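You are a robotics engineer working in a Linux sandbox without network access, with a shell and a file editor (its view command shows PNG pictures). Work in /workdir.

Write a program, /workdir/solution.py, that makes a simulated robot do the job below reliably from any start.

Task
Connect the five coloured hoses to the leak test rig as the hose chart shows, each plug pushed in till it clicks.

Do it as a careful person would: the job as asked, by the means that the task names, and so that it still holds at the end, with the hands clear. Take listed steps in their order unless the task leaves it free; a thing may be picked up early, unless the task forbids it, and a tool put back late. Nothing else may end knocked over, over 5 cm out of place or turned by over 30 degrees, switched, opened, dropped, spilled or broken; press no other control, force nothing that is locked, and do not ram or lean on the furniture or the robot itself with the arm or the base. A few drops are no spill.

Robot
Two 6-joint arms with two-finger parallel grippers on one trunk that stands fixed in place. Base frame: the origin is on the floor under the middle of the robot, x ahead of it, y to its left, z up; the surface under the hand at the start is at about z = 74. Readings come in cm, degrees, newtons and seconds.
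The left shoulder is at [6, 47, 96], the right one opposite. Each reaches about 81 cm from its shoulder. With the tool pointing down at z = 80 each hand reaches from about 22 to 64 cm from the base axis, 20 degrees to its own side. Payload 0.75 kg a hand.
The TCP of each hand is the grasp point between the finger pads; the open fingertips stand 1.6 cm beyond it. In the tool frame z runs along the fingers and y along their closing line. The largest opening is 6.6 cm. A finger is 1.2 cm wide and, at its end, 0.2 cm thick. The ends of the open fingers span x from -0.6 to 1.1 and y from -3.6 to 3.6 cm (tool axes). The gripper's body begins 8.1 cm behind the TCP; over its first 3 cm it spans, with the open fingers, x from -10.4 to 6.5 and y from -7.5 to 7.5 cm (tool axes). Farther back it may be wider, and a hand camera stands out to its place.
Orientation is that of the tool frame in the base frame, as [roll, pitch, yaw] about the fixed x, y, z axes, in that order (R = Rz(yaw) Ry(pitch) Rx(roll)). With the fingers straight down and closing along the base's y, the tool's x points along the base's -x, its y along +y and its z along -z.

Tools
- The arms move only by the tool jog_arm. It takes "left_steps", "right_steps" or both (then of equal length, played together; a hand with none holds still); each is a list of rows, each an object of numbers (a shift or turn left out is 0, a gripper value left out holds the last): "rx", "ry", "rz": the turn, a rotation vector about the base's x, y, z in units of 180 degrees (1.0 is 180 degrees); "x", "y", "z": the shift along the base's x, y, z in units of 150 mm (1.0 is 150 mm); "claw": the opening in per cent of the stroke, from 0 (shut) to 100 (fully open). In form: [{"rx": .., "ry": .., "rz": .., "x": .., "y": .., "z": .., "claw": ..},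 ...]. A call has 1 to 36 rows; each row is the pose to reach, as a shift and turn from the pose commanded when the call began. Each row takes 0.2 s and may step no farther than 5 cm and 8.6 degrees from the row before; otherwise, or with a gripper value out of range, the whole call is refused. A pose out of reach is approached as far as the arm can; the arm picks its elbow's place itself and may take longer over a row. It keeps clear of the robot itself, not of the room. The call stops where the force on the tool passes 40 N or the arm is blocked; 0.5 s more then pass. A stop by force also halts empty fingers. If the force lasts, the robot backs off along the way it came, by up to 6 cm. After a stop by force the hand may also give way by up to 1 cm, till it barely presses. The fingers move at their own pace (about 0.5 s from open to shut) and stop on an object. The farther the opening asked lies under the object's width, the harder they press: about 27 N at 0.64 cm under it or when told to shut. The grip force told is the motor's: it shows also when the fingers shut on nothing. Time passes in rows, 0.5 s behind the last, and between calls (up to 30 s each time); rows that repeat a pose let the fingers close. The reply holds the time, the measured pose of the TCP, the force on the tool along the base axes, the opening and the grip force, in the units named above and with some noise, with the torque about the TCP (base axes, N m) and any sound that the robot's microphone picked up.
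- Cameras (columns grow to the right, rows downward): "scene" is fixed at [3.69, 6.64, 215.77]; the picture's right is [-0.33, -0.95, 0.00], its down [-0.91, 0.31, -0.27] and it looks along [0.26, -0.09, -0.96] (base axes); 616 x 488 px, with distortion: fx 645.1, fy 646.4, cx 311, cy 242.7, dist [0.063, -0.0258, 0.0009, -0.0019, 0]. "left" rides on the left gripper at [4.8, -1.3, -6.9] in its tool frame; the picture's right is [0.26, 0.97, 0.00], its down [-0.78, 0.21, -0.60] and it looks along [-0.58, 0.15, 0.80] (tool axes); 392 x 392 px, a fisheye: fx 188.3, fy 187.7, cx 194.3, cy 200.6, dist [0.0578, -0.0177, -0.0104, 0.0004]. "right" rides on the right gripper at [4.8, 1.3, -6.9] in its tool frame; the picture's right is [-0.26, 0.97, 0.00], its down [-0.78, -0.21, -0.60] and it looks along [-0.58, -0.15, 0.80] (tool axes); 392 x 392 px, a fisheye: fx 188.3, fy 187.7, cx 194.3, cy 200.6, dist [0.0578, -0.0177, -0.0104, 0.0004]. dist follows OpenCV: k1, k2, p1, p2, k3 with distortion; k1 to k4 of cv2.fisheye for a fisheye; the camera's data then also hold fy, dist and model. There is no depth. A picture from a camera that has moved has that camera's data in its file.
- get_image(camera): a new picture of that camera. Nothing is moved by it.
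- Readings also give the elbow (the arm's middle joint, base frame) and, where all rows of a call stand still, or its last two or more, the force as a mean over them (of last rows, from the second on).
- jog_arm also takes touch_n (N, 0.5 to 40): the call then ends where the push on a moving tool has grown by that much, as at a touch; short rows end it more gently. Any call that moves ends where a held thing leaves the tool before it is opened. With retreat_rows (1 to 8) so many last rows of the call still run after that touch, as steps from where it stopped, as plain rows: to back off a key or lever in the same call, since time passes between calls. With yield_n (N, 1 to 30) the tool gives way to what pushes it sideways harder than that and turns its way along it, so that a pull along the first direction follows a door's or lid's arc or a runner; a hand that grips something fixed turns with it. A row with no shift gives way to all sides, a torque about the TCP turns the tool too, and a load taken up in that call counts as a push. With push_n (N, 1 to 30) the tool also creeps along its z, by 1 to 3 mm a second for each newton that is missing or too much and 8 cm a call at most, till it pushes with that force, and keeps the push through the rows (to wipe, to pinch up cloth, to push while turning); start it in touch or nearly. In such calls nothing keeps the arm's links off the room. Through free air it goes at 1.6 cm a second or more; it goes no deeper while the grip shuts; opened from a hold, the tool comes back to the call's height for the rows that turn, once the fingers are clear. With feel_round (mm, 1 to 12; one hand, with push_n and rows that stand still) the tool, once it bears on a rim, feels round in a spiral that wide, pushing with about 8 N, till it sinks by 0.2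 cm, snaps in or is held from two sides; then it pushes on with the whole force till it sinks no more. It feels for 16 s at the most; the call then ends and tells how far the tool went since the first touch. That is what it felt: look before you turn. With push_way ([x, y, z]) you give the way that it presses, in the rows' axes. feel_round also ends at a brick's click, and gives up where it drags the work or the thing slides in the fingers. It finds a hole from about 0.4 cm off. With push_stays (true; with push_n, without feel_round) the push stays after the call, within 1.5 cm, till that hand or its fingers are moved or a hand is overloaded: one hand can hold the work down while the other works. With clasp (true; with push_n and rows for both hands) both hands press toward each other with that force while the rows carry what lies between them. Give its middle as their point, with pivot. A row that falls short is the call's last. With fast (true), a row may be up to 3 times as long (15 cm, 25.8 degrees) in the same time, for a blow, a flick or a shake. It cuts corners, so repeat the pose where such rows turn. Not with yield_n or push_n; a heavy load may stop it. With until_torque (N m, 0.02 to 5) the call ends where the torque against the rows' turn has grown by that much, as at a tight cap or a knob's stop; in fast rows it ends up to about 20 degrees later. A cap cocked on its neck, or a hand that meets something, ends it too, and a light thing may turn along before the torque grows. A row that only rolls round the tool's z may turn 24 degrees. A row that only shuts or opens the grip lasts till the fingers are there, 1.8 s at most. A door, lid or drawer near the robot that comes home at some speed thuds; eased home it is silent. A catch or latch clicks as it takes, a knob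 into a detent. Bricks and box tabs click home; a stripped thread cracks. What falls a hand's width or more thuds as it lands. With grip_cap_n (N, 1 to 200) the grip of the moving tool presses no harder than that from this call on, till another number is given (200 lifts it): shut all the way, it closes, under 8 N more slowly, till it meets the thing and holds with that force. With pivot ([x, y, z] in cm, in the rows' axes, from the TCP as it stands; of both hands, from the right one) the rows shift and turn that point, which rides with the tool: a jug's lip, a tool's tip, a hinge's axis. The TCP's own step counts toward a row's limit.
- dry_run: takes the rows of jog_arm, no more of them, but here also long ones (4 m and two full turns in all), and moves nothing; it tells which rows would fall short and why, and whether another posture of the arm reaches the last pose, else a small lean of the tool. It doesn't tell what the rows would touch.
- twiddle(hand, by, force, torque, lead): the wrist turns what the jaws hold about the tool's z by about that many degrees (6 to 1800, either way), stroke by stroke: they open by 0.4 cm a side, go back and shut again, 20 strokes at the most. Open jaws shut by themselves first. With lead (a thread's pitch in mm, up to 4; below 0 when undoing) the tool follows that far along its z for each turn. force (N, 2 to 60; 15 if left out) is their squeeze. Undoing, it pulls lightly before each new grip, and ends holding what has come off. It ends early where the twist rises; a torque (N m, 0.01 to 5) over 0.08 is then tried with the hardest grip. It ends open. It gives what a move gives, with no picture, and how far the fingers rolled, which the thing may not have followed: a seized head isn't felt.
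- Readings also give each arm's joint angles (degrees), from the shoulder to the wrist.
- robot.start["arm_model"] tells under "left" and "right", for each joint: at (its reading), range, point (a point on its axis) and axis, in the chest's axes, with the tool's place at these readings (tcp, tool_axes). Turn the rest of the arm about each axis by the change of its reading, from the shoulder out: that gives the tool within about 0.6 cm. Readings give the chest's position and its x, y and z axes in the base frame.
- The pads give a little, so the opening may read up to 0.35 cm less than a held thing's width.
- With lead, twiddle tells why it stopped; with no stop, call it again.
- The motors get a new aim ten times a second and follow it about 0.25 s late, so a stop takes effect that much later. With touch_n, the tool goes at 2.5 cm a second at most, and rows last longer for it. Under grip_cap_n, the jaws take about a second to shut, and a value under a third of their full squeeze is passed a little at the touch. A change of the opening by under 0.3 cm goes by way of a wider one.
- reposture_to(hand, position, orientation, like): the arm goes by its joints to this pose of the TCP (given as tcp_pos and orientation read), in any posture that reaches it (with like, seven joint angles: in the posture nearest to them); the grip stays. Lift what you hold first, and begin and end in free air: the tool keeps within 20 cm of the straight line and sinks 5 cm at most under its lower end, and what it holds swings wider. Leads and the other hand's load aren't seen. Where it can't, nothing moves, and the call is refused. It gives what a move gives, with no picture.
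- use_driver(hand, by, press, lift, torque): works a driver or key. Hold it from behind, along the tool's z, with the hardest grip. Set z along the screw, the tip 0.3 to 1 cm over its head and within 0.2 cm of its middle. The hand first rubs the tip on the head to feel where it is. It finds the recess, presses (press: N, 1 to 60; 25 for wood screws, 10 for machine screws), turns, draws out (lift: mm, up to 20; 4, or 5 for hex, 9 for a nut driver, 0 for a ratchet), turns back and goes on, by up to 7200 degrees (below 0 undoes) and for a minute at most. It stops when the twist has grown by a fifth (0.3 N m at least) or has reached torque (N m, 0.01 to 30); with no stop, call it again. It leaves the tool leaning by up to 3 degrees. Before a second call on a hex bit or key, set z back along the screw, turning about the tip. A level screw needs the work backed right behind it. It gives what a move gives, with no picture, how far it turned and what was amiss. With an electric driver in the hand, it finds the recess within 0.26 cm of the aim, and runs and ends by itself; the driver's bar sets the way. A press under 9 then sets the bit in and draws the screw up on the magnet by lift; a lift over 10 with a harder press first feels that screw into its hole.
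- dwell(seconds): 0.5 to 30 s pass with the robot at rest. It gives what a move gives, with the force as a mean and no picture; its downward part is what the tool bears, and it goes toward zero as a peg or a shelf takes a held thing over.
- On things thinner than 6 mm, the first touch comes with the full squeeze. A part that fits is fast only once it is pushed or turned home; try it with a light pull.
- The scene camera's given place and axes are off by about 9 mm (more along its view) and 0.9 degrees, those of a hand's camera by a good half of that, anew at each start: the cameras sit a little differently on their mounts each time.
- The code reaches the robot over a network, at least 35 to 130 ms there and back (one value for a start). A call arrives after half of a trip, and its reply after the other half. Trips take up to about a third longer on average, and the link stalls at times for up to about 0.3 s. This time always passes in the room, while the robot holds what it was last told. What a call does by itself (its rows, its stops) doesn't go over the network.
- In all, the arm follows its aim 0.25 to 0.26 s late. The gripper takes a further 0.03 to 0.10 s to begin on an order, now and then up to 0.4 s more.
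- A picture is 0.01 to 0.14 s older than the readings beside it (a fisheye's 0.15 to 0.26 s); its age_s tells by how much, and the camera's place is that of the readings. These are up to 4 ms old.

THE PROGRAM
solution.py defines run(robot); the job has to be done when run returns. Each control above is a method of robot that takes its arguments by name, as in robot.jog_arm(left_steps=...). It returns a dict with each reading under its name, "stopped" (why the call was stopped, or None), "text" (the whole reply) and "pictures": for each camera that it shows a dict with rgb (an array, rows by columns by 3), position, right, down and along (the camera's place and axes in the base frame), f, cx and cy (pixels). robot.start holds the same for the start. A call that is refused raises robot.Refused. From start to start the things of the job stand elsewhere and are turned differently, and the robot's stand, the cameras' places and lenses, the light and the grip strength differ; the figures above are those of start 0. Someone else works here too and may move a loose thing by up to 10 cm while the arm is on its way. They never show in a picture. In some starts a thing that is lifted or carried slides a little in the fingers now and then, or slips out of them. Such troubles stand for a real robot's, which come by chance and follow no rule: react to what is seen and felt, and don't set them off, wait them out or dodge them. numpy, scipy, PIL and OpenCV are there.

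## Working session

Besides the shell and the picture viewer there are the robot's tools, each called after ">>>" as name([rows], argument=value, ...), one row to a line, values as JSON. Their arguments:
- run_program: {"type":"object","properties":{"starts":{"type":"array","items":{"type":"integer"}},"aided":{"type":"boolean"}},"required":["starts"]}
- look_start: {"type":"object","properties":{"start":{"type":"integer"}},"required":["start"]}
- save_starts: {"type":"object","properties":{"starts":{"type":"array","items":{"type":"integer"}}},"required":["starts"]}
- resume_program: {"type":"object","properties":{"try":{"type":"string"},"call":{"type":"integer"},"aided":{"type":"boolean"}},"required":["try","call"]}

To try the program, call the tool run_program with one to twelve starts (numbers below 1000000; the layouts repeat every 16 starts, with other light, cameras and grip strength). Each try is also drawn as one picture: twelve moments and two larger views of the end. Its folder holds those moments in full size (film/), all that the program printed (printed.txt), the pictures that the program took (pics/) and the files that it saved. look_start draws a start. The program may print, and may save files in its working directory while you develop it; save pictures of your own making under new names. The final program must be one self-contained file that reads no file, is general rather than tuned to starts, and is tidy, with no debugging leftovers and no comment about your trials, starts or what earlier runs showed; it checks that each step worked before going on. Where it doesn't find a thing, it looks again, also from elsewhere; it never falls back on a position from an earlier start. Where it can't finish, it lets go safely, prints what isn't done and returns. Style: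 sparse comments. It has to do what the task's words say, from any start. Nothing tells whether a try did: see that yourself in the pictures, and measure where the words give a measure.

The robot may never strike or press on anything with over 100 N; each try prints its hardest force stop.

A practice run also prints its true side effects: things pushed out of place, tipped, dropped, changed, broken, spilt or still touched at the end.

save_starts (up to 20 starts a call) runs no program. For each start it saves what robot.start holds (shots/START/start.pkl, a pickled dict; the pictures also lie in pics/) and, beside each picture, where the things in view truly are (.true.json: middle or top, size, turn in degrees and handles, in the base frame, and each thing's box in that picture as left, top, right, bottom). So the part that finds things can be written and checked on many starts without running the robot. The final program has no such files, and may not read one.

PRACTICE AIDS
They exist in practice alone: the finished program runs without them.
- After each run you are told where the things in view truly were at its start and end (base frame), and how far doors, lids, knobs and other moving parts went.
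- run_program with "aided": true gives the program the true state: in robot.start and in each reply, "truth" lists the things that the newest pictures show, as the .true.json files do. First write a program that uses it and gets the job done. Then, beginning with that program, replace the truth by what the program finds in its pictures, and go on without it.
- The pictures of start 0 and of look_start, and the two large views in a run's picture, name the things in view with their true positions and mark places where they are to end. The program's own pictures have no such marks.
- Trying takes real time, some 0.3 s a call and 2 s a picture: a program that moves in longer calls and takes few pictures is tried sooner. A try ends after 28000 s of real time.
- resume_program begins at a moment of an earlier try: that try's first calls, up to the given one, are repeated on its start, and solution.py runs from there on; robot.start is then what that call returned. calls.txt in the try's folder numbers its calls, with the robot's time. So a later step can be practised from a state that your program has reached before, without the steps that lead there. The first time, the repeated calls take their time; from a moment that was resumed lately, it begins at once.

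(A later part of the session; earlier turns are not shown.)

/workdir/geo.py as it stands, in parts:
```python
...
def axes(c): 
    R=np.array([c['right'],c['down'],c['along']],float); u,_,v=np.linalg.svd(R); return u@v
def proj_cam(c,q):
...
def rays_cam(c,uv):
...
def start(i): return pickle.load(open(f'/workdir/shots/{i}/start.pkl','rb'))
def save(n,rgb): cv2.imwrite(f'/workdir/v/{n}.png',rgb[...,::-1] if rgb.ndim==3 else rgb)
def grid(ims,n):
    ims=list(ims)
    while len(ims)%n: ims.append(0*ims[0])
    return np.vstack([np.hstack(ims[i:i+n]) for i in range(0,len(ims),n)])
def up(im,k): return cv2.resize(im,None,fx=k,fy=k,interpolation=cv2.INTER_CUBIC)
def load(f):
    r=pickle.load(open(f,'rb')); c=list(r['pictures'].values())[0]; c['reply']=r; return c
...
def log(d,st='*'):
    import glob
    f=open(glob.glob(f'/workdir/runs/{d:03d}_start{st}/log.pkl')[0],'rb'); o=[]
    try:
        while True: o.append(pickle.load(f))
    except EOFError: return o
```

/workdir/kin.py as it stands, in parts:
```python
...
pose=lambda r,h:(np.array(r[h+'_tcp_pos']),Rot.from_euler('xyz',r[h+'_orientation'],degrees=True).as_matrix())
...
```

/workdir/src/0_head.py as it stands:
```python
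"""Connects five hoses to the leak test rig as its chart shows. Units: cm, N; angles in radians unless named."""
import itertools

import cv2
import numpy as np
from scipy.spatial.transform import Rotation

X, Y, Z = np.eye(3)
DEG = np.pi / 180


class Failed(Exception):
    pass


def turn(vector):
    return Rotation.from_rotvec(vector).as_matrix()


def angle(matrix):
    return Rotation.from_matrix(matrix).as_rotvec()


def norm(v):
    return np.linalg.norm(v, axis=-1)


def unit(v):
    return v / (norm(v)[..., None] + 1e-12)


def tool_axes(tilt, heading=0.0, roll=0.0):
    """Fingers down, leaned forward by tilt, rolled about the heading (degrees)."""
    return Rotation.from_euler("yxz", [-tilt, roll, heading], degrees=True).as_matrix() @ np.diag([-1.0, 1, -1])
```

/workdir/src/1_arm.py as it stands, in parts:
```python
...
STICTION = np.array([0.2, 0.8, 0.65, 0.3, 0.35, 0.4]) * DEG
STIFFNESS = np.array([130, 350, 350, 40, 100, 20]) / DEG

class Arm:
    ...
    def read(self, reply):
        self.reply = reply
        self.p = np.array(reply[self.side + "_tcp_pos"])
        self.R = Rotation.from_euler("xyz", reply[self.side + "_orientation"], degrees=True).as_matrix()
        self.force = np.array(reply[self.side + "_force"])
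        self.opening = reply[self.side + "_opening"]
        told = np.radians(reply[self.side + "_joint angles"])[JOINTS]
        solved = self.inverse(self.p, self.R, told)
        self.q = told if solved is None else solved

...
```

View /workdir/start0/pics/000_scene.png

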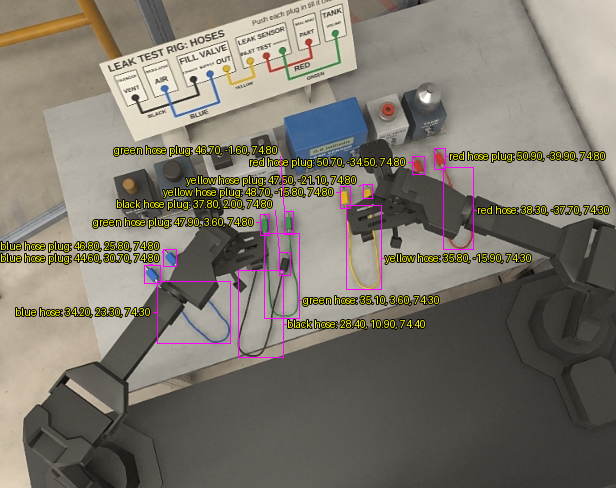

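```bash
cd /workdir && cat kin.py && cat > t5.py <<'E'
from geo import *
ims=[]
for st in (17,21,25,31):
    L=log(5,st); P=[list(r['pictures'].values())[0] for n,kw,r in L[1:] if n=='get_image']
    ims+=[P[i]['rgb'][::-1,::-1] for i in (0,1,2,9)]
    print(len(P),P[0].keys())
save('a',grid(ims,4))
E
python t5.py
```

```text
from geo import *
from scipy.spatial.transform import Rotation as Rot
np.set_printoptions(precision=2,suppress=True,linewidth=170)
J6=[0,1,3,4,5,6]
class Kin:
    def __init__(s,st,h):
        m=st['arm_model'][h]; s.at=np.radians(m['at'])[J6]; s.pt=np.array(m['point'])[J6]+st['chest position']; s.ax=np.array(m['axis'])[J6]
        s.tcp=np.array(m['tcp'])+st['chest position']; s.R=Rot.from_matrix(np.array(m['tool_axes']).T).as_matrix()
    def fk(s,q):
        R=np.eye(3);t=np.zeros(3);A=[];P=[]
        for a,p,d in zip(s.ax,s.pt,q-s.at):
            A.append(R@a);P.append(R@p+t); Q=Rot.from_rotvec(a*d).as_matrix(); t=t+R@(p-Q@p); R=R@Q
        p=R@s.tcp+t; A=np.array(A)
        return p,R@s.R,np.r_[np.cross(A,p-np.array(P)).T,A.T]
    def ik(s,p,R,q):
        for i in range(30):
            a,B,J=s.fk(q); q=q+np.clip(np.linalg.solve(J,np.r_[p-a,Rot.from_matrix(R@B.T).as_rotvec()]),-.3,.3)
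        return q
pose=lambda r,h:(np.array(r[h+'_tcp_pos']),Rot.from_euler('xyz',r[h+'_orientation'],degrees=True).as_matrix())
if __name__=='__main__':
  for st in (17,21,25,31):
    L=log(5,st)
    for h in('left','right'):
        k=Kin(L[0][2],h); cp,cR=pose(L[0][2],h); E=[];T=[];D=[];q0=k.at;fe=[];Q=[]
        for n,kw,r in L[1:]:
            if n!='jog_arm': continue
            w=kw[h+'_steps'][-1]; cp=cp+15*np.array([w['x'],w['y'],w['z']]); cR=Rot.from_rotvec(np.pi*np.array([w['rx'],w['ry'],w['rz']])).as_matrix()@cR
            qr=np.radians(r[h+'_joint angles'])[J6]; q=k.ik(*pose(r,h),qr); qc=k.ik(cp,cR,q); fe.append(k.fk(qr)[0]-pose(r,h)[0])
            E.append(qc-q); D.append(q-q0); q0=q; Q.append(q); T.append(-k.fk(q)[2].T@np.r_[np.array(r[h+'_force'])/100,r[h+'_ft_torque']])
        E,T,D=map(np.array,(E,T,D)); o=[]
        for j in range(6):
            m=abs(D[:,j])>.008; c=np.linalg.lstsq(np.c_[np.sign(D[m,j]),np.ones(m.sum())],E[m,j],rcond=None)[0]; kk=np.polyfit(E[:,j],T[:,j],1)
            o.append([kk[0],kk[1],*np.degrees(c),np.degrees(np.std(E[m,j]-c[0]*np.sign(D[m,j])))])
        o=np.array(o).T; print(st,h,'K',o[0].round(),'t0',o[1],'\n   dead',o[2],'sag',o[3],'sd',o[4],'fk',np.abs(fe).max(0))
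        if st==17 and h=='left': print(np.c_[np.degrees(D).round(1),np.degrees(E),T])
14 dict_keys(['position', 'right', 'down', 'along', 'f', 'cx', 'cy', 'fy', 'dist', 'model', 'age_s', 'rgb'])
14 dict_keys(['position', 'right', 'down', 'along', 'f', 'cx', 'cy', 'fy', 'dist', 'model', 'age_s', 'rgb'])
14 dict_keys(['position', 'right', 'down', 'along', 'f', 'cx', 'cy', 'fy', 'dist', 'model', 'age_s', 'rgb'])
14 dict_keys(['position', 'right', 'down', 'along', 'f', 'cx', 'cy', 'fy', 'dist', 'model', 'age_s', 'rgb'])
```

View /workdir/v/a.png

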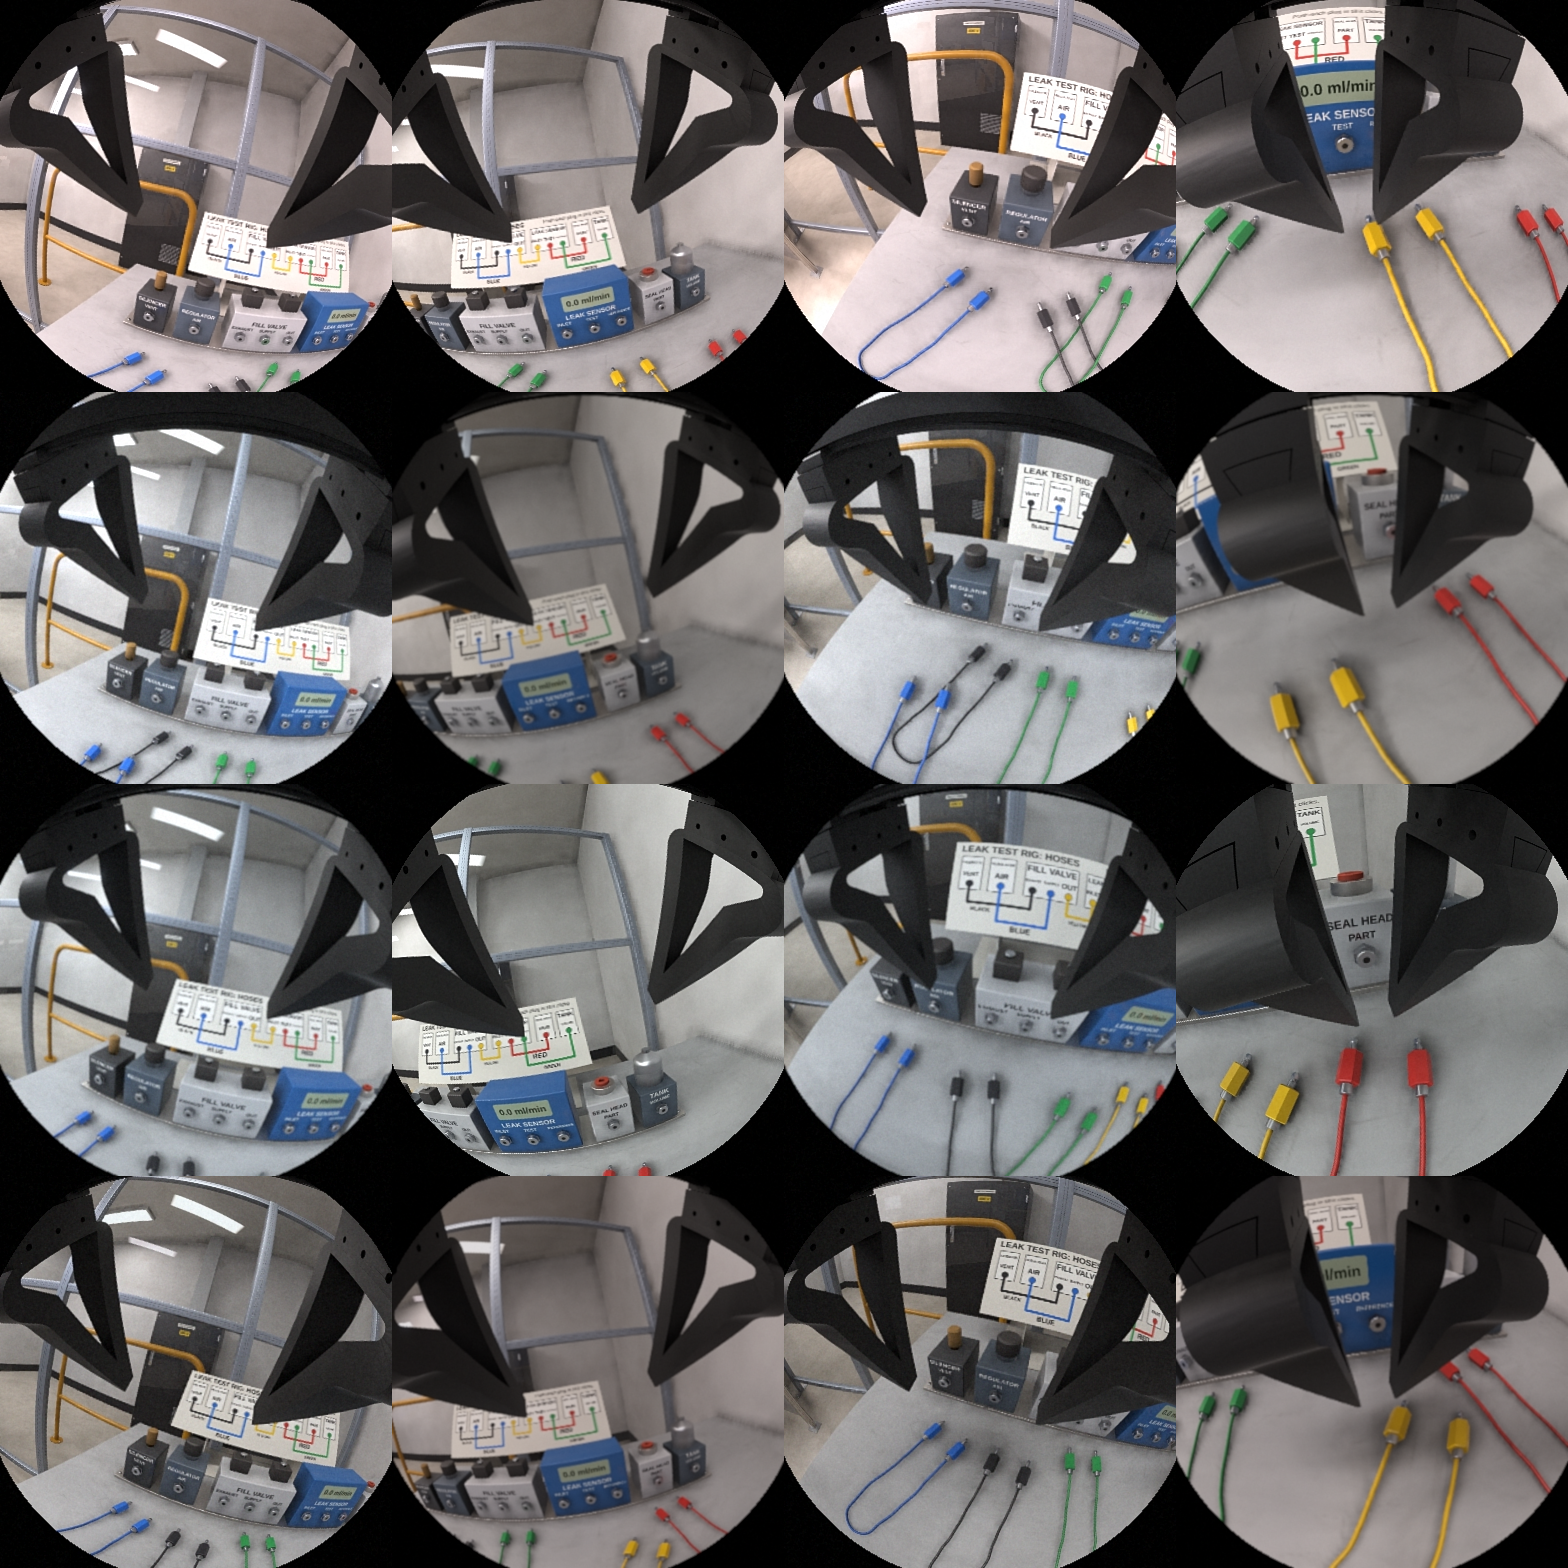

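```bash
cd /workdir && cat > t5.py <<'E'
from geo import *
ims=[]
for st,ii in ((25,(5,9,11)),(17,(4,10,12))):
    L=log(5,st); P=[list(r['pictures'].values())[0] for n,kw,r in L[1:] if n=='get_image']
    ims+=[up((255*(P[i]['rgb'][::-1,::-1]/255)**.7).astype('u1'),1.6) for i in ii]
save('a',grid(ims,3))
F=np.load('front.npy'); print(F.shape,F.dtype)
F=np.clip(F,0,255).astype('u1'); save('b',cv2.resize(F,None,fx=.42,fy=.42,interpolation=cv2.INTER_AREA))
E
python t5.py
```

```text
(792, 3840, 3) uint8
```

View /workdir/v/a.png

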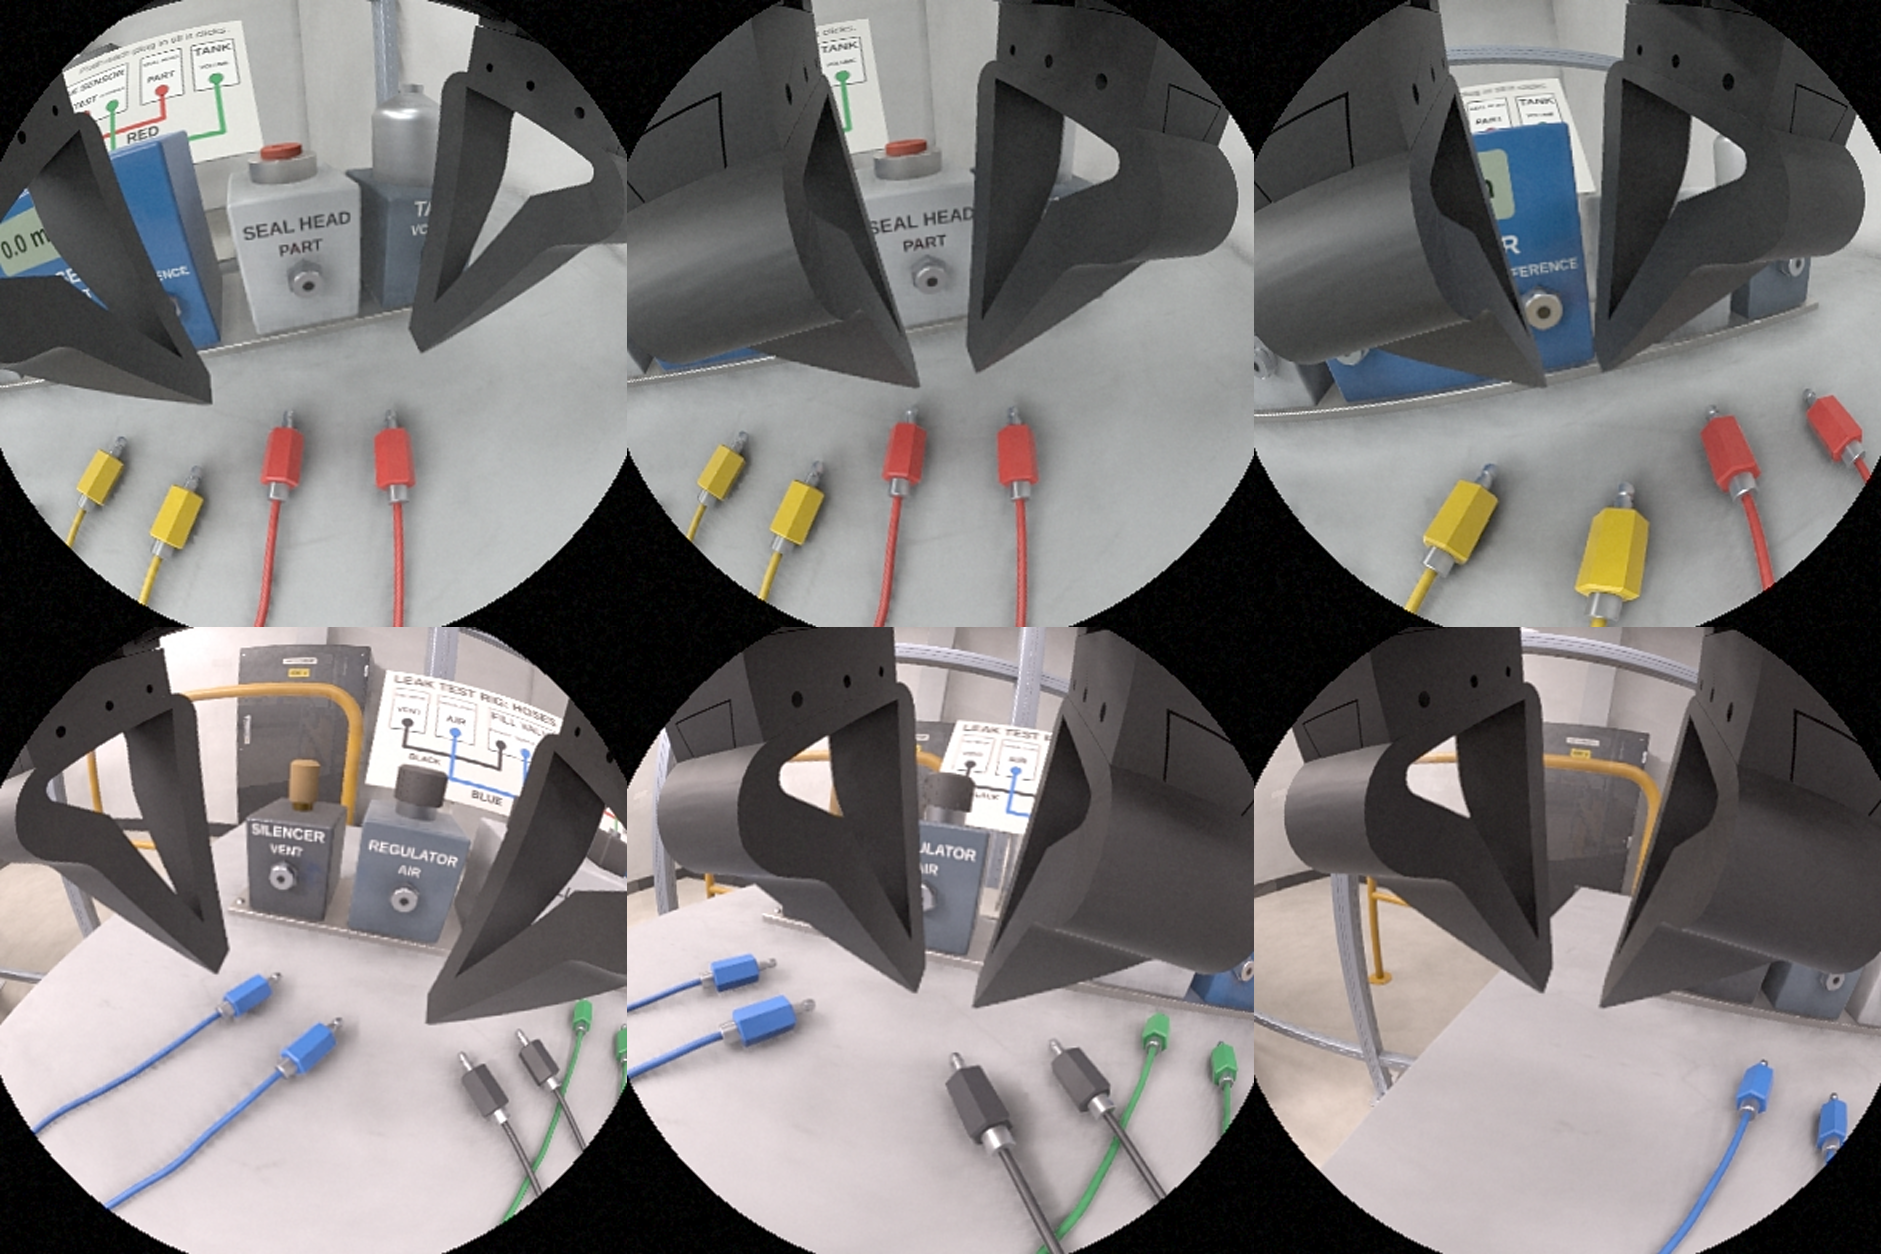

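View /workdir/v/b.png

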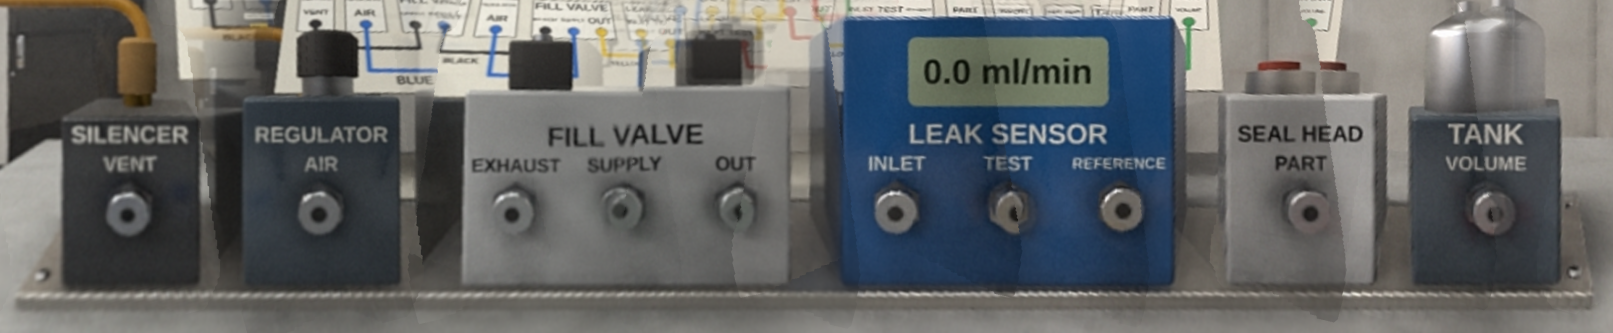

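```bash
cd /workdir && cat > build.sh <<'E'
#!/bin/bash
cd /workdir
cat src/*.py > sol.py
cp sol.py solution.py
for f in "$@"; do cat $f >> solution.py; done
E
chmod +x build.sh
sed -i 's/^from scipy.spatial.transform import Rotation/from scipy.spatial import ConvexHull\nfrom scipy.spatial.transform import Rotation/' src/0_head.py
sed -i 's/\[130, 350, 350, 40, 100, 20\]/[150, 350, 350, 55, 100, 20]/' src/1_arm.py
cat > fing.py <<'E'
# bundle fit of finger edges
from kin import *
from scipy.optimize import least_squares
from scipy.ndimage import map_coordinates as mc
cams=[]
def ent(c,last,h):
    p,R=pose(last,h); g=cv2.GaussianBlur(np.log(c['rgb'].mean(2)+10),(0,0),.7)
    return dict(c=c,C=R.T@(c['position']-p),A=axes(c)@R,op=last[h+'_opening'],g=g,lin=cv2.GaussianBlur(c['rgb'].mean(2),(0,0),.7))
for st in (17,21,25,31):
    L=log(5,st)
    for h in ('left','right'):
        V=[ent(L[0][2]['pictures'][h],L[0][2],h)]
        for n,kw,r in L[1:]:
            if n!='get_image': last=r
            elif kw['camera']==h: V.append(ent(r['pictures'][h],last,h))
        cams.append(V)
for i in range(16):
    s=start(i)
    for h in ('left','right'): cams.append([ent(s['pictures'][h],s,h)])
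def edges(m,op):
    P=[];T=[]
    for s in(-1,1):
        for a,b,sg,hi in ((m[0],m[1],1,.75),(m[2],m[3],-1,.92)):
            a,b=[np.array([p[0],s*(op/2+p[1]),p[2]]) for p in (a,b)]
            t=np.linspace(.05,hi,14)[:,None]; P.append(a+t*(b-a)); T.append(0*t+(b-a)*s*sg)
    return np.vstack(P),np.vstack(T)
def pr(v,P,off,rot=np.zeros(3)): return proj_cam(v['c'],(P-v['C']-off)@Rot.from_rotvec(rot).as_matrix()@v['A'].T)
def nrm(v,P,T,off):
    d=pr(v,P+.01*T,off)-pr(v,P,off); d/=np.linalg.norm(d,axis=-1,keepdims=True); return d[...,::-1]*[1,-1]
S=lambda g,uv:mc(g,[uv[...,1],uv[...,0]],order=1,mode='nearest')
m=np.array([[.6,.09,1.6],[1.28,2.26,-2.5],[-.35,.04,1.45],[-3.14,.87,-5.7]])
if __name__=='__main__':
  offs=[]
  for V in cams:
    off=np.zeros(3)
    for step,w in ((.12,3),(.04,1.5)):
        G=off+step*(np.indices((21,)*3).reshape(3,-1).T-10); sc=0
        for v in V[:3]:
            P,T=edges(m,v['op']); n=nrm(v,P,T,off); uv=pr(v,P,G[:,None]); sc=sc+np.clip(S(v['g'],uv+w*n)-S(v['g'],uv-w*n),-.3,1).mean(1)
        off=G[sc.argmax()]
    offs.append(off); 
    if len(V)>1: print(off,round(sc.max()/len(V[:3]),2),np.ptp([v['C'] for v in V],axis=0),V[0]['C'])
  offs=np.array(offs); print(offs.mean(0),offs.std(0),abs(offs).max(0))
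  pickle.dump(offs,open('offs.pkl','wb'))
  c=cams[0][0]['c']; 
  for V in cams[:8:2]:
    c=V[0]['c']; mx=np.max([v['lin'] for v in V],0); y,x=np.nonzero(mx>60); print(np.hypot(x-c['cx'],y-c['cy']).max(),np.hypot(x-195.5,y-195.5).max(),np.degrees(np.arccos(rays_cam(c,np.c_[x,y])[:,2].min())),c['f'],c['cx'],c['cy'])
E
python fing.py
```

```text
[-0.56  0.36 -0.04] 0.8 [0.02 0.07 0.07] [ 4.77 -1.29 -6.96]
[-0.24 -0.84 -0.28] 0.76 [0.07 0.03 0.18] [ 4.9   1.29 -6.9 ]
[ 0.28 -0.04 -1.16] 0.77 [0.08 0.06 0.06] [ 4.79 -1.28 -6.92]
[ 0.08  0.44 -0.36] 0.6 [0.07 0.1  0.17] [ 4.9   1.21 -6.89]
[ 0.4   0.48 -0.44] 0.65 [0.04 0.09 0.1 ] [ 4.79 -1.24 -6.93]
[-0.68 -0.12 -0.2 ] 0.73 [0.08 0.12 0.09] [ 4.65  1.23 -6.9 ]
[-0.6  -0.28 -0.24] 0.82 [0.03 0.08 0.05] [ 4.76 -1.23 -6.92]
[-0.36  0.16  0.  ] 0.71 [0.05 0.06 0.09] [ 4.83  1.12 -6.9 ]
[-0.11  0.   -0.3 ] [0.41 0.31 0.52] [0.76 0.84 1.6 ]
216.93190175721043 221.11648513848985 64.45939225667352 188.3 194.3 200.6
217.34592243702204 221.20691670922045 64.69881006778274 188.3 194.3 200.6
217.79589068667022 221.20691670922045 64.73662598553811 188.3 194.3 200.6
216.89824803349612 220.75438840485143 64.44650243799893 188.3 194.3 200.6
```

```bash
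cd /workdir && cat > fing2.py <<'E'
from fing import *
offs=pickle.load(open('offs.pkl','rb')); N=8
x=np.r_[m.ravel(),offs[:N].ravel(),np.zeros(3*N)]; m0=m.copy()
un=lambda x:(x[:12].reshape(4,3),x[12:12+3*N].reshape(N,3),x[12+3*N:].reshape(N,3))
for it in range(3):
    m,o,w=un(x); obs=[]
    for i in range(N):
        for v in cams[i]:
            P,T=edges(m,v['op']); n=nrm(v,P,T,o[i]); uv=pr(v,P,o[i],w[i]); t=np.arange(-4,4.01,.1)[:,None,None]
            g=S(v['lin'],uv+(t+1)*n)-S(v['lin'],uv+(t-1)*n); k=g.argmax(0); ok=(g.max(0)>20)&(k>0)&(k<80)
            if v['op']<5:
                s=np.sign(v['C'][1]); ok&=~((np.sign(P[:,1])==s)&(np.arange(56)%28>=14))
            obs.append((i,v,uv+t[k,0]*n,n,ok))
    def f(x):
        m,o,w=un(x); r=[((pr(v,edges(m,v['op'])[0],o[i],w[i])-q)*n).sum(1)[ok]/2 for i,v,q,n,ok in obs]
        return np.r_[np.concatenate(r),w.ravel()/.006,o.ravel()/.5,((m-m0)*[[30,30,30],[.1,.1,30],[.1,.1,30],[.1,.1,30]]).ravel()]
    r=least_squares(f,x,loss='soft_l1'); x=r.x; print(un(x)[0],np.median(abs(r.fun))*2)
m,o,w=un(x); print(np.c_[o,np.degrees(w),offs[:N]])
pickle.dump((m,o,w),open('fing.pkl','wb'))
E
python fing2.py
```

```text
[[ 0.61  0.1   1.6 ]
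 [ 1.41  1.95 -2.5 ]
 [-0.42  0.03  1.45]
 [-3.01  0.75 -5.7 ]] 0.3967823211075634
[[ 0.61  0.1   1.6 ]
 [ 1.41  1.95 -2.5 ]
 [-0.42  0.03  1.45]
 [-3.01  0.75 -5.7 ]] 0.3991390682427204
[[ 0.61  0.1   1.6 ]
 [ 1.41  1.95 -2.5 ]
 [-0.42  0.03  1.45]
 [-3.01  0.75 -5.7 ]] 0.3995131420754597
[[-0.59  0.34  0.11 -0.43  0.01 -0.05 -0.56  0.36 -0.04]
 [-0.3  -0.77 -0.1   0.42  0.22  0.16 -0.24 -0.84 -0.28]
 [ 0.24 -0.03 -1.04 -0.39  0.16  0.02  0.28 -0.04 -1.16]
 [ 0.03  0.39 -0.23  0.19  0.13 -0.18  0.08  0.44 -0.36]
 [ 0.36  0.34 -0.26 -0.4  -0.15 -0.56  0.4   0.48 -0.44]
 [-0.69 -0.15 -0.07  0.04 -0.23 -0.08 -0.68 -0.12 -0.2 ]
 [-0.63 -0.29 -0.06  0.29 -0.1  -0.39 -0.6  -0.28 -0.24]
 [-0.4   0.15  0.14  0.03 -0.09  0.03 -0.36  0.16  0.  ]]
```

```bash
cd /workdir && cat > src/2_view.py <<'E'
# ---------------------------------------------------------------- pictures and shapes

def blur(image, sigma):
    return cv2.GaussianBlur(np.asarray(image, np.float32), (0, 0), sigma)


def grow(mask, pixels):
    disc = cv2.getStructuringElement(cv2.MORPH_ELLIPSE, (2 * pixels + 1,) * 2)
    return cv2.dilate(mask.astype(np.uint8), disc) > 0


def sample(image, pixels):
    flat = np.asarray(pixels, np.float32).reshape(-1, 2)
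    table = np.pad(flat, ((0, -len(flat) % 512), (0, 0))).reshape(-1, 512, 2)
    values = cv2.remap(np.asarray(image, np.float32), table, None, cv2.INTER_LINEAR)
    return values.reshape(-1, *image.shape[2:])[:len(flat)].reshape(pixels.shape[:-1] + image.shape[2:])


def lattice(*ranges):
    return np.stack(np.meshgrid(*ranges, indexing="ij"), -1).reshape(-1, len(ranges)).astype(float)


def spread(half, step):
    return step * np.arange(-round(half / step), round(half / step) + 1)


def prism(x_range, radius, sides):
    """Corners of a prism along x, with one pair of them on the y axis."""
    x, phi = lattice(x_range, np.arange(sides) * 2 * np.pi / sides).T
    return np.c_[x, radius * np.cos(phi), radius * np.sin(phi)]


class Solid:
    def __init__(self, corners, colour=(0, 0, 0)):
        self.planes = np.unique(ConvexHull(corners).equations.round(4), axis=0).astype(np.float32)
        self.middle = np.mean(corners, 0)
        self.radius = norm(corners - self.middle).max()
        self.colour = colour


def cast(solids, origin, rays):
    """For each ray: the distance to the first solid, that solid's index (or -1) and its normal."""
    flat = rays.reshape(-1, 3).astype(np.float32)
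    depth, which, normal = np.full(len(flat), 1e4), np.full(len(flat), -1), np.zeros_like(flat)
    for k, solid in enumerate(solids):
        way = (solid.middle - origin).astype(np.float32)
        clear = way @ way - solid.radius ** 2
        near = np.flatnonzero(flat @ way > (np.sqrt(clear) if clear > 0 else -np.inf))
        slope = solid.planes[:, :3] @ flat[near].T + np.float32(1e-9)
        reach = -(solid.planes @ np.r_[origin, 1]).astype(np.float32)[:, None] / slope
        entries = np.where(slope < 0, reach, 0)
        entry = entries.max(0)
        hit = entry < np.minimum(np.where(slope > 0, reach, 1e4).min(0), depth[near])
        near = near[hit]
        depth[near], which[near], normal[near] = entry[hit], k, solid.planes[entries[:, hit].argmax(0), :3]
    return depth.reshape(rays.shape[:-1]), which.reshape(rays.shape[:-1]), normal.reshape(rays.shape)


# Finger points as (tool x, distance outward from the pad, tool z).
FINGER_EDGES = np.array([[[0.61, 0.1, 1.6], [1.21, 1.49, -1.48]], [[-2.8, 0.69, -5.13], [-0.42, 0.03, 1.45]]])
FINGER_PARTS = [np.array(part) for part in (
    [[0.65, -0.05, 1.65], [0.65, 0.15, 1.65], [-0.42, 0, 1.55], [1.7, 2.7, -4], [-2.4, 2.7, -4], [-3, 0.72, -5.7],
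     [2.05, 0.72, -5.7]],
    [[1.45, 1.9, -2.5], [1.7, 3.3, -3], [1.9, 4.5, -4.2], [2.1, 5, -6], [2.4, 5.5, -8], [2.4, 1, -8], [2.05, 0.8, -5.7],
     [-1.9, 1.9, -2.5], [-2.2, 3.3, -3], [-2.6, 4.5, -4.2], [-3.2, 5.5, -5.5], [-3.6, 7, -8], [-3.6, 1, -8],
     [-3, 0.8, -5.7]])]


def on_finger(points, side, opening):
    return (points + Y * opening / 2) * [1, side, 1]


class Camera:
    """A hand's fisheye; place and axes are in the tool frame."""

    def __init__(self, picture, arm):
        self.focal, self.centre = np.array([picture["f"], picture["fy"]]), np.array([picture["cx"], picture["cy"]])
        self.terms = np.r_[np.asarray(picture["dist"])[::-1], 1]
        self.place = (picture["position"] - arm.p) @ arm.R
        self.axes = turn(angle(arm.R.T @ np.array([picture[k] for k in ("right", "down", "along")]).T))
        flat = (np.dstack(np.indices(picture["rgb"].shape[:2])[::-1]) - self.centre) / self.focal
        angles = np.linspace(0, 1.3, 500)
        off_axis = np.interp(norm(flat), angles * np.polyval(self.terms, angles ** 2), angles)
        self.rays = np.dstack([unit(flat) * np.sin(off_axis)[..., None], np.cos(off_axis)]) @ self.axes.T
        self.field = (off_axis < 63 * DEG) & (self.rays[..., 2] > 0.2)
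        self.field[[0, -1]] = self.field[:, [0, -1]] = False

    def pixels(self, ways):
        ways = ways @ self.axes
        side = np.hypot(ways[..., 0], ways[..., 1]) + 1e-9
        off_axis = np.arctan2(side, ways[..., 2])
        scale = off_axis * np.polyval(self.terms, np.minimum(off_axis, 1.3) ** 2) / side
        return self.centre + self.focal * ways[..., :2] * scale[..., None]

    def calibrate(self, shots):
        """Finds the camera's true place from the outlines of the open fingers in (rgb, opening) shots."""
        along = np.linspace(0.05, 0.95, 12)[:, None]
        for step, width in ((0.2, 4), (0.07, 2), (0.025, 1.2)):
            places, score = self.place + lattice(*[spread(n * step, step) for n in (7, 7, 10)]), 0
            for (rgb, opening), side, edge in itertools.product(shots, (-1, 1), FINGER_EDGES):
                shade = blur(np.sqrt(rgb.mean(2)), 0.8)
                a, b = on_finger(edge, side, opening)
                points = a + along * (b - a)
                tangent = unit(np.gradient(self.pixels(points - self.place), axis=0))
                out = tangent[:, ::-1] * [side * width, -side * width]
                pixels = self.pixels(points - places[:, None])
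                score = score + np.clip(sample(shade, pixels + out) - sample(shade, pixels - out), -1, 5).mean(1)
            self.place = places[np.argmax(score)]

    def unhidden(self, opening):
        fingers = [Solid(on_finger(part, side, opening)) for part in FINGER_PARTS for side in (-1, 1)]
        return self.field & ~grow(cast(fingers, self.place, self.rays)[1] >= 0, 3)


class View:
    """A picture with the pose (p, R) of the tool that took it, in the rig's frame."""

    def __init__(self, camera, rgb, opening, p, R):
        self.camera, self.rgb, self.p, self.R = camera, rgb.astype(np.float32), p, R
        self.free = camera.unhidden(opening)

    @property
    def eye(self):
        return self.p + self.R @ self.camera.place

    def rays(self):
        return self.camera.rays @ self.R.T

    def pixels(self, points):
        return self.camera.pixels((points - self.eye) @ self.R)


E
./build.sh
cat > dev.py <<'E'
from sol import *
import geo, pickle, time, types, glob, sys
from geo import save, grid, up, log
np.set_printoptions(precision=2,suppress=True,linewidth=190)
def pose(r,h): return np.array(r[h+'_tcp_pos']),Rotation.from_euler('xyz',r[h+'_orientation'],degrees=True).as_matrix()
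def fake(r,h): p,R=pose(r,h); return types.SimpleNamespace(p=p,R=R)
def shots(L,h):
    o=[]; last=L[0][2]
    for i,(n,kw,r) in enumerate(L):
        if n!='get_image': last=r
        if h in (r.get('pictures') or {}): o.append(types.SimpleNamespace(i=i,rgb=r['pictures'][h]['rgb'],op=last[h+'_opening'],p=pose(last,h)[0],R=pose(last,h)[1],truth=r.get('truth'),last=last))
    return o
def camera(L,h):
    c=Camera(L[0][2]['pictures'][h],fake(L[0][2],h)); c.calibrate([(s.rgb,s.op) for s in shots(L,h)[:2]]); return c
def outline(rgb,m,col=(255,0,255)):
    o=np.array(rgb,'u1'); o[grow(m,1)&~m]=col; return o
flip=lambda im:np.ascontiguousarray(im[::-1,::-1])
gam=lambda im,g=.7:(255*(np.clip(im,0,255)/255)**g).astype('u1')
E
cat > t5.py <<'E'
from dev import *
ims=[]
for st,h in ((17,'left'),(17,'right'),(21,'left'),(25,'left')):
    L=log(5,st); t=time.time(); c=camera(L,h); print(c.place,time.time()-t)
    S=shots(L,h)
    for k in (3,4,6): t=time.time(); ims.append(flip(outline(gam(S[k].rgb),c.unhidden(S[k].op))))
    print(time.time()-t)
save('a',grid([ims[j*3+i] for i in range(3) for j in range(4)],4))
E
python t5.py
```

```text
[ 4.15 -0.92 -6.74] 0.2226254940032959
0.05346989631652832
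[ 4.62  0.49 -6.99] 0.22156357765197754
0.03912615776062012
[ 5.01 -1.28 -7.89] 0.21478486061096191
0.03367280960083008
[ 5.16 -0.79 -7.25] 0.21956920623779297
0.03025650978088379
```

View /workdir/v/a.png

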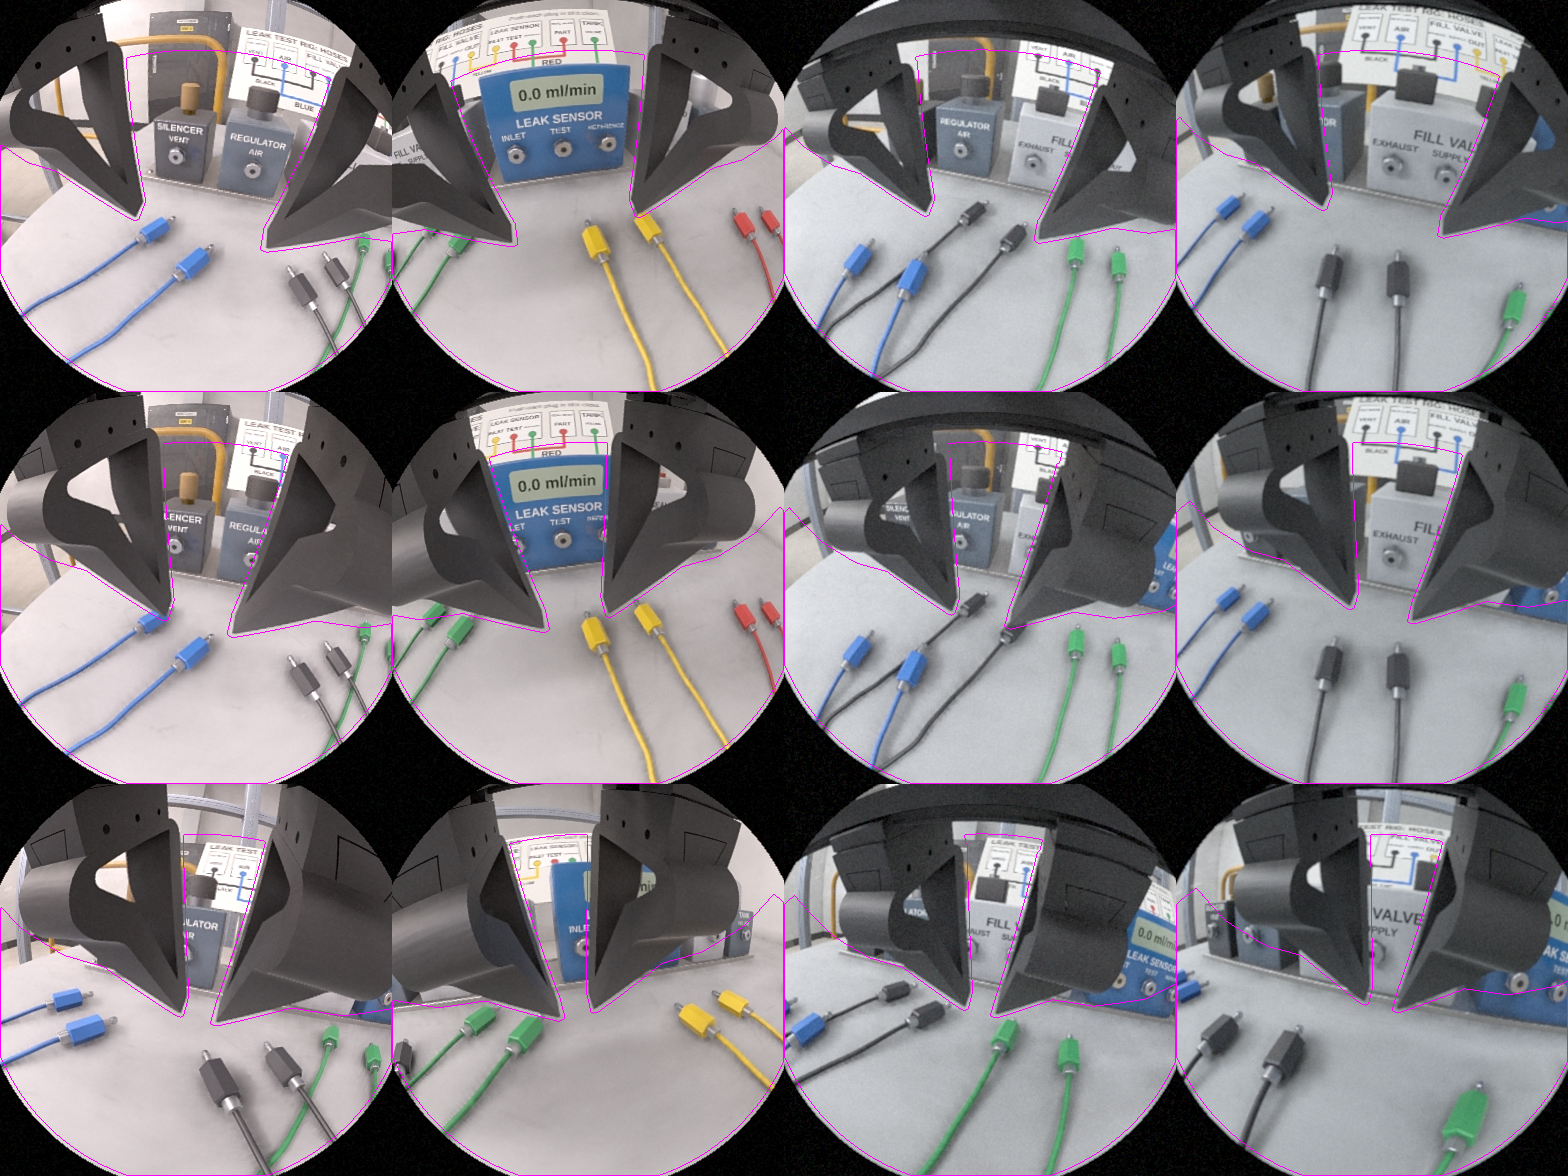

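```bash
cd /workdir && cat > t6.py <<'E'
from dev import *
D=[]
for st in (17,21,25,31):
    L=log(5,st)
    for h in ('left','right'):
        c=camera(L,h); S=shots(L,h)
        for ks in ((0,1,2,3),(5,6,7)):
            g=np.array([S[k].rgb.max(2)/np.median(S[k].rgb.max(2)[20:120,120:280]) for k in ks]); 
            hi=g.max(0); lo=g.min(0)
            D.append((c.place,c.rays[::2,::2][c.field[::2,::2]],S[ks[0]].op,((hi<.55)&(hi-lo<.2))[::2,::2][c.field[::2,::2]],(hi>.75)[::2,::2][c.field[::2,::2]]))
def parts(x):
    a=[[0.65,0,1.65],[0.65,0.15,1.65],[-0.42,0,1.55],[1.45,2,-2.5],[-1.9,2,-2.5],[-3,.72,-5.7],[x[0],x[1],-5.7]]
    b=[[1.45,.5,-2.5],[-1.9,.5,-2.5],[x[0],x[1],-5.7],[-3,.8,-5.7],[x[2],x[3],x[4]],[x[5],x[6],x[7]],[x[8],x[9],-6.5],[x[10],x[3],x[4]],[x[11],x[6],x[7]],[-3,x[9],-6.5],[1.45,2,x[12]],[-1.9,2,x[12]]]
    return [np.array(a),np.array(b)]
def cost(x):
    s=0
    for C,r,op,fg,bg in D:
        m=cast([Solid(on_finger(p,sd,op)) for p in parts(x) for sd in(-1,1)],C,r)[1]>=0
        s+=(m&bg).sum()+3*(fg&~m).sum()
    return s
x=np.array([2.05,.75,1.6,3,-3,1.8,3.7,-4.2,2,3.6,-2,-2.5,-2.5]); b=cost(x)
for st in (.3,.3,.1,.1,.05):
    for k in range(len(x)):
        for s in (st,-st):
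            while True:
                y=x.copy(); y[k]+=s*(.4 if k==1 else 1); c=cost(y)
                if c>=b: break
                x,b=y,c
    print(b,x)
E
time python t6.py
```

```text
17407 [ 2.35  0.99  1.    3.   -3.    1.8   4.   -4.2   1.4   3.   -2.   -2.5  -2.8 ]
16230 [ 2.35  2.43  0.7   3.   -3.    1.8   4.   -3.9   1.1   3.   -2.   -2.5  -3.1 ]
15889 [ 2.35  2.59  0.7   3.   -3.    1.8   4.   -4.    0.9   3.   -2.   -2.5  -3.1 ]
15884 [ 2.35  2.59  0.6   3.   -3.    1.8   3.9  -4.    0.9   3.   -2.   -2.5  -3.  ]
15766 [ 2.35  2.61  0.6   3.   -3.    1.85  3.95 -4.1   0.95  2.95 -2.   -2.5  -3.  ]
real	0m14.020s
user	0m25.336s
sys	0m0.137s
```

```bash
cd /workdir && python - <<'E'
import re
s=open('src/2_view.py').read()
a=s.index('FINGER_PARTS'); b=s.index('def on_finger')
s=s[:a]+'''FINGER_PARTS = [np.array(part) for part in (
    [[0.65, 0, 1.65], [0.65, 0.15, 1.65], [-0.42, 0, 1.55], [1.55, 2.2, -3], [-2, 2.2, -3], [-3, 0.72, -5.7],
     [2.05, 0.78, -5.7]],
    [[1.5, 2.1, -2.9], [1.5, 3.3, -3.3], [1.85, 4, -4.1], [2.1, 3.9, -5.3], [2.4, 2.9, -8], [2.4, 1.2, -8],
     [2.05, 0.9, -5.7], [-2, 2.1, -2.9], [-2.2, 3.3, -3.2], [-2.5, 4.1, -4.1], [-3, 4.2, -5.3], [-3.6, 3.5, -8],
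     [-3.6, 1, -8], [-3, 0.8, -5.7]])]


'''+s[b:]
open('src/2_view.py','w').write(s)
E
./build.sh; sed -i 's/for k in (3,4,6)/for k in (3,6)/; s/ims\[j\*3+i\] for i in range(3)/ims[j*2+i] for i in range(2)/' t5.py; python t5.py >/dev/null
```

```text
(no output)
```

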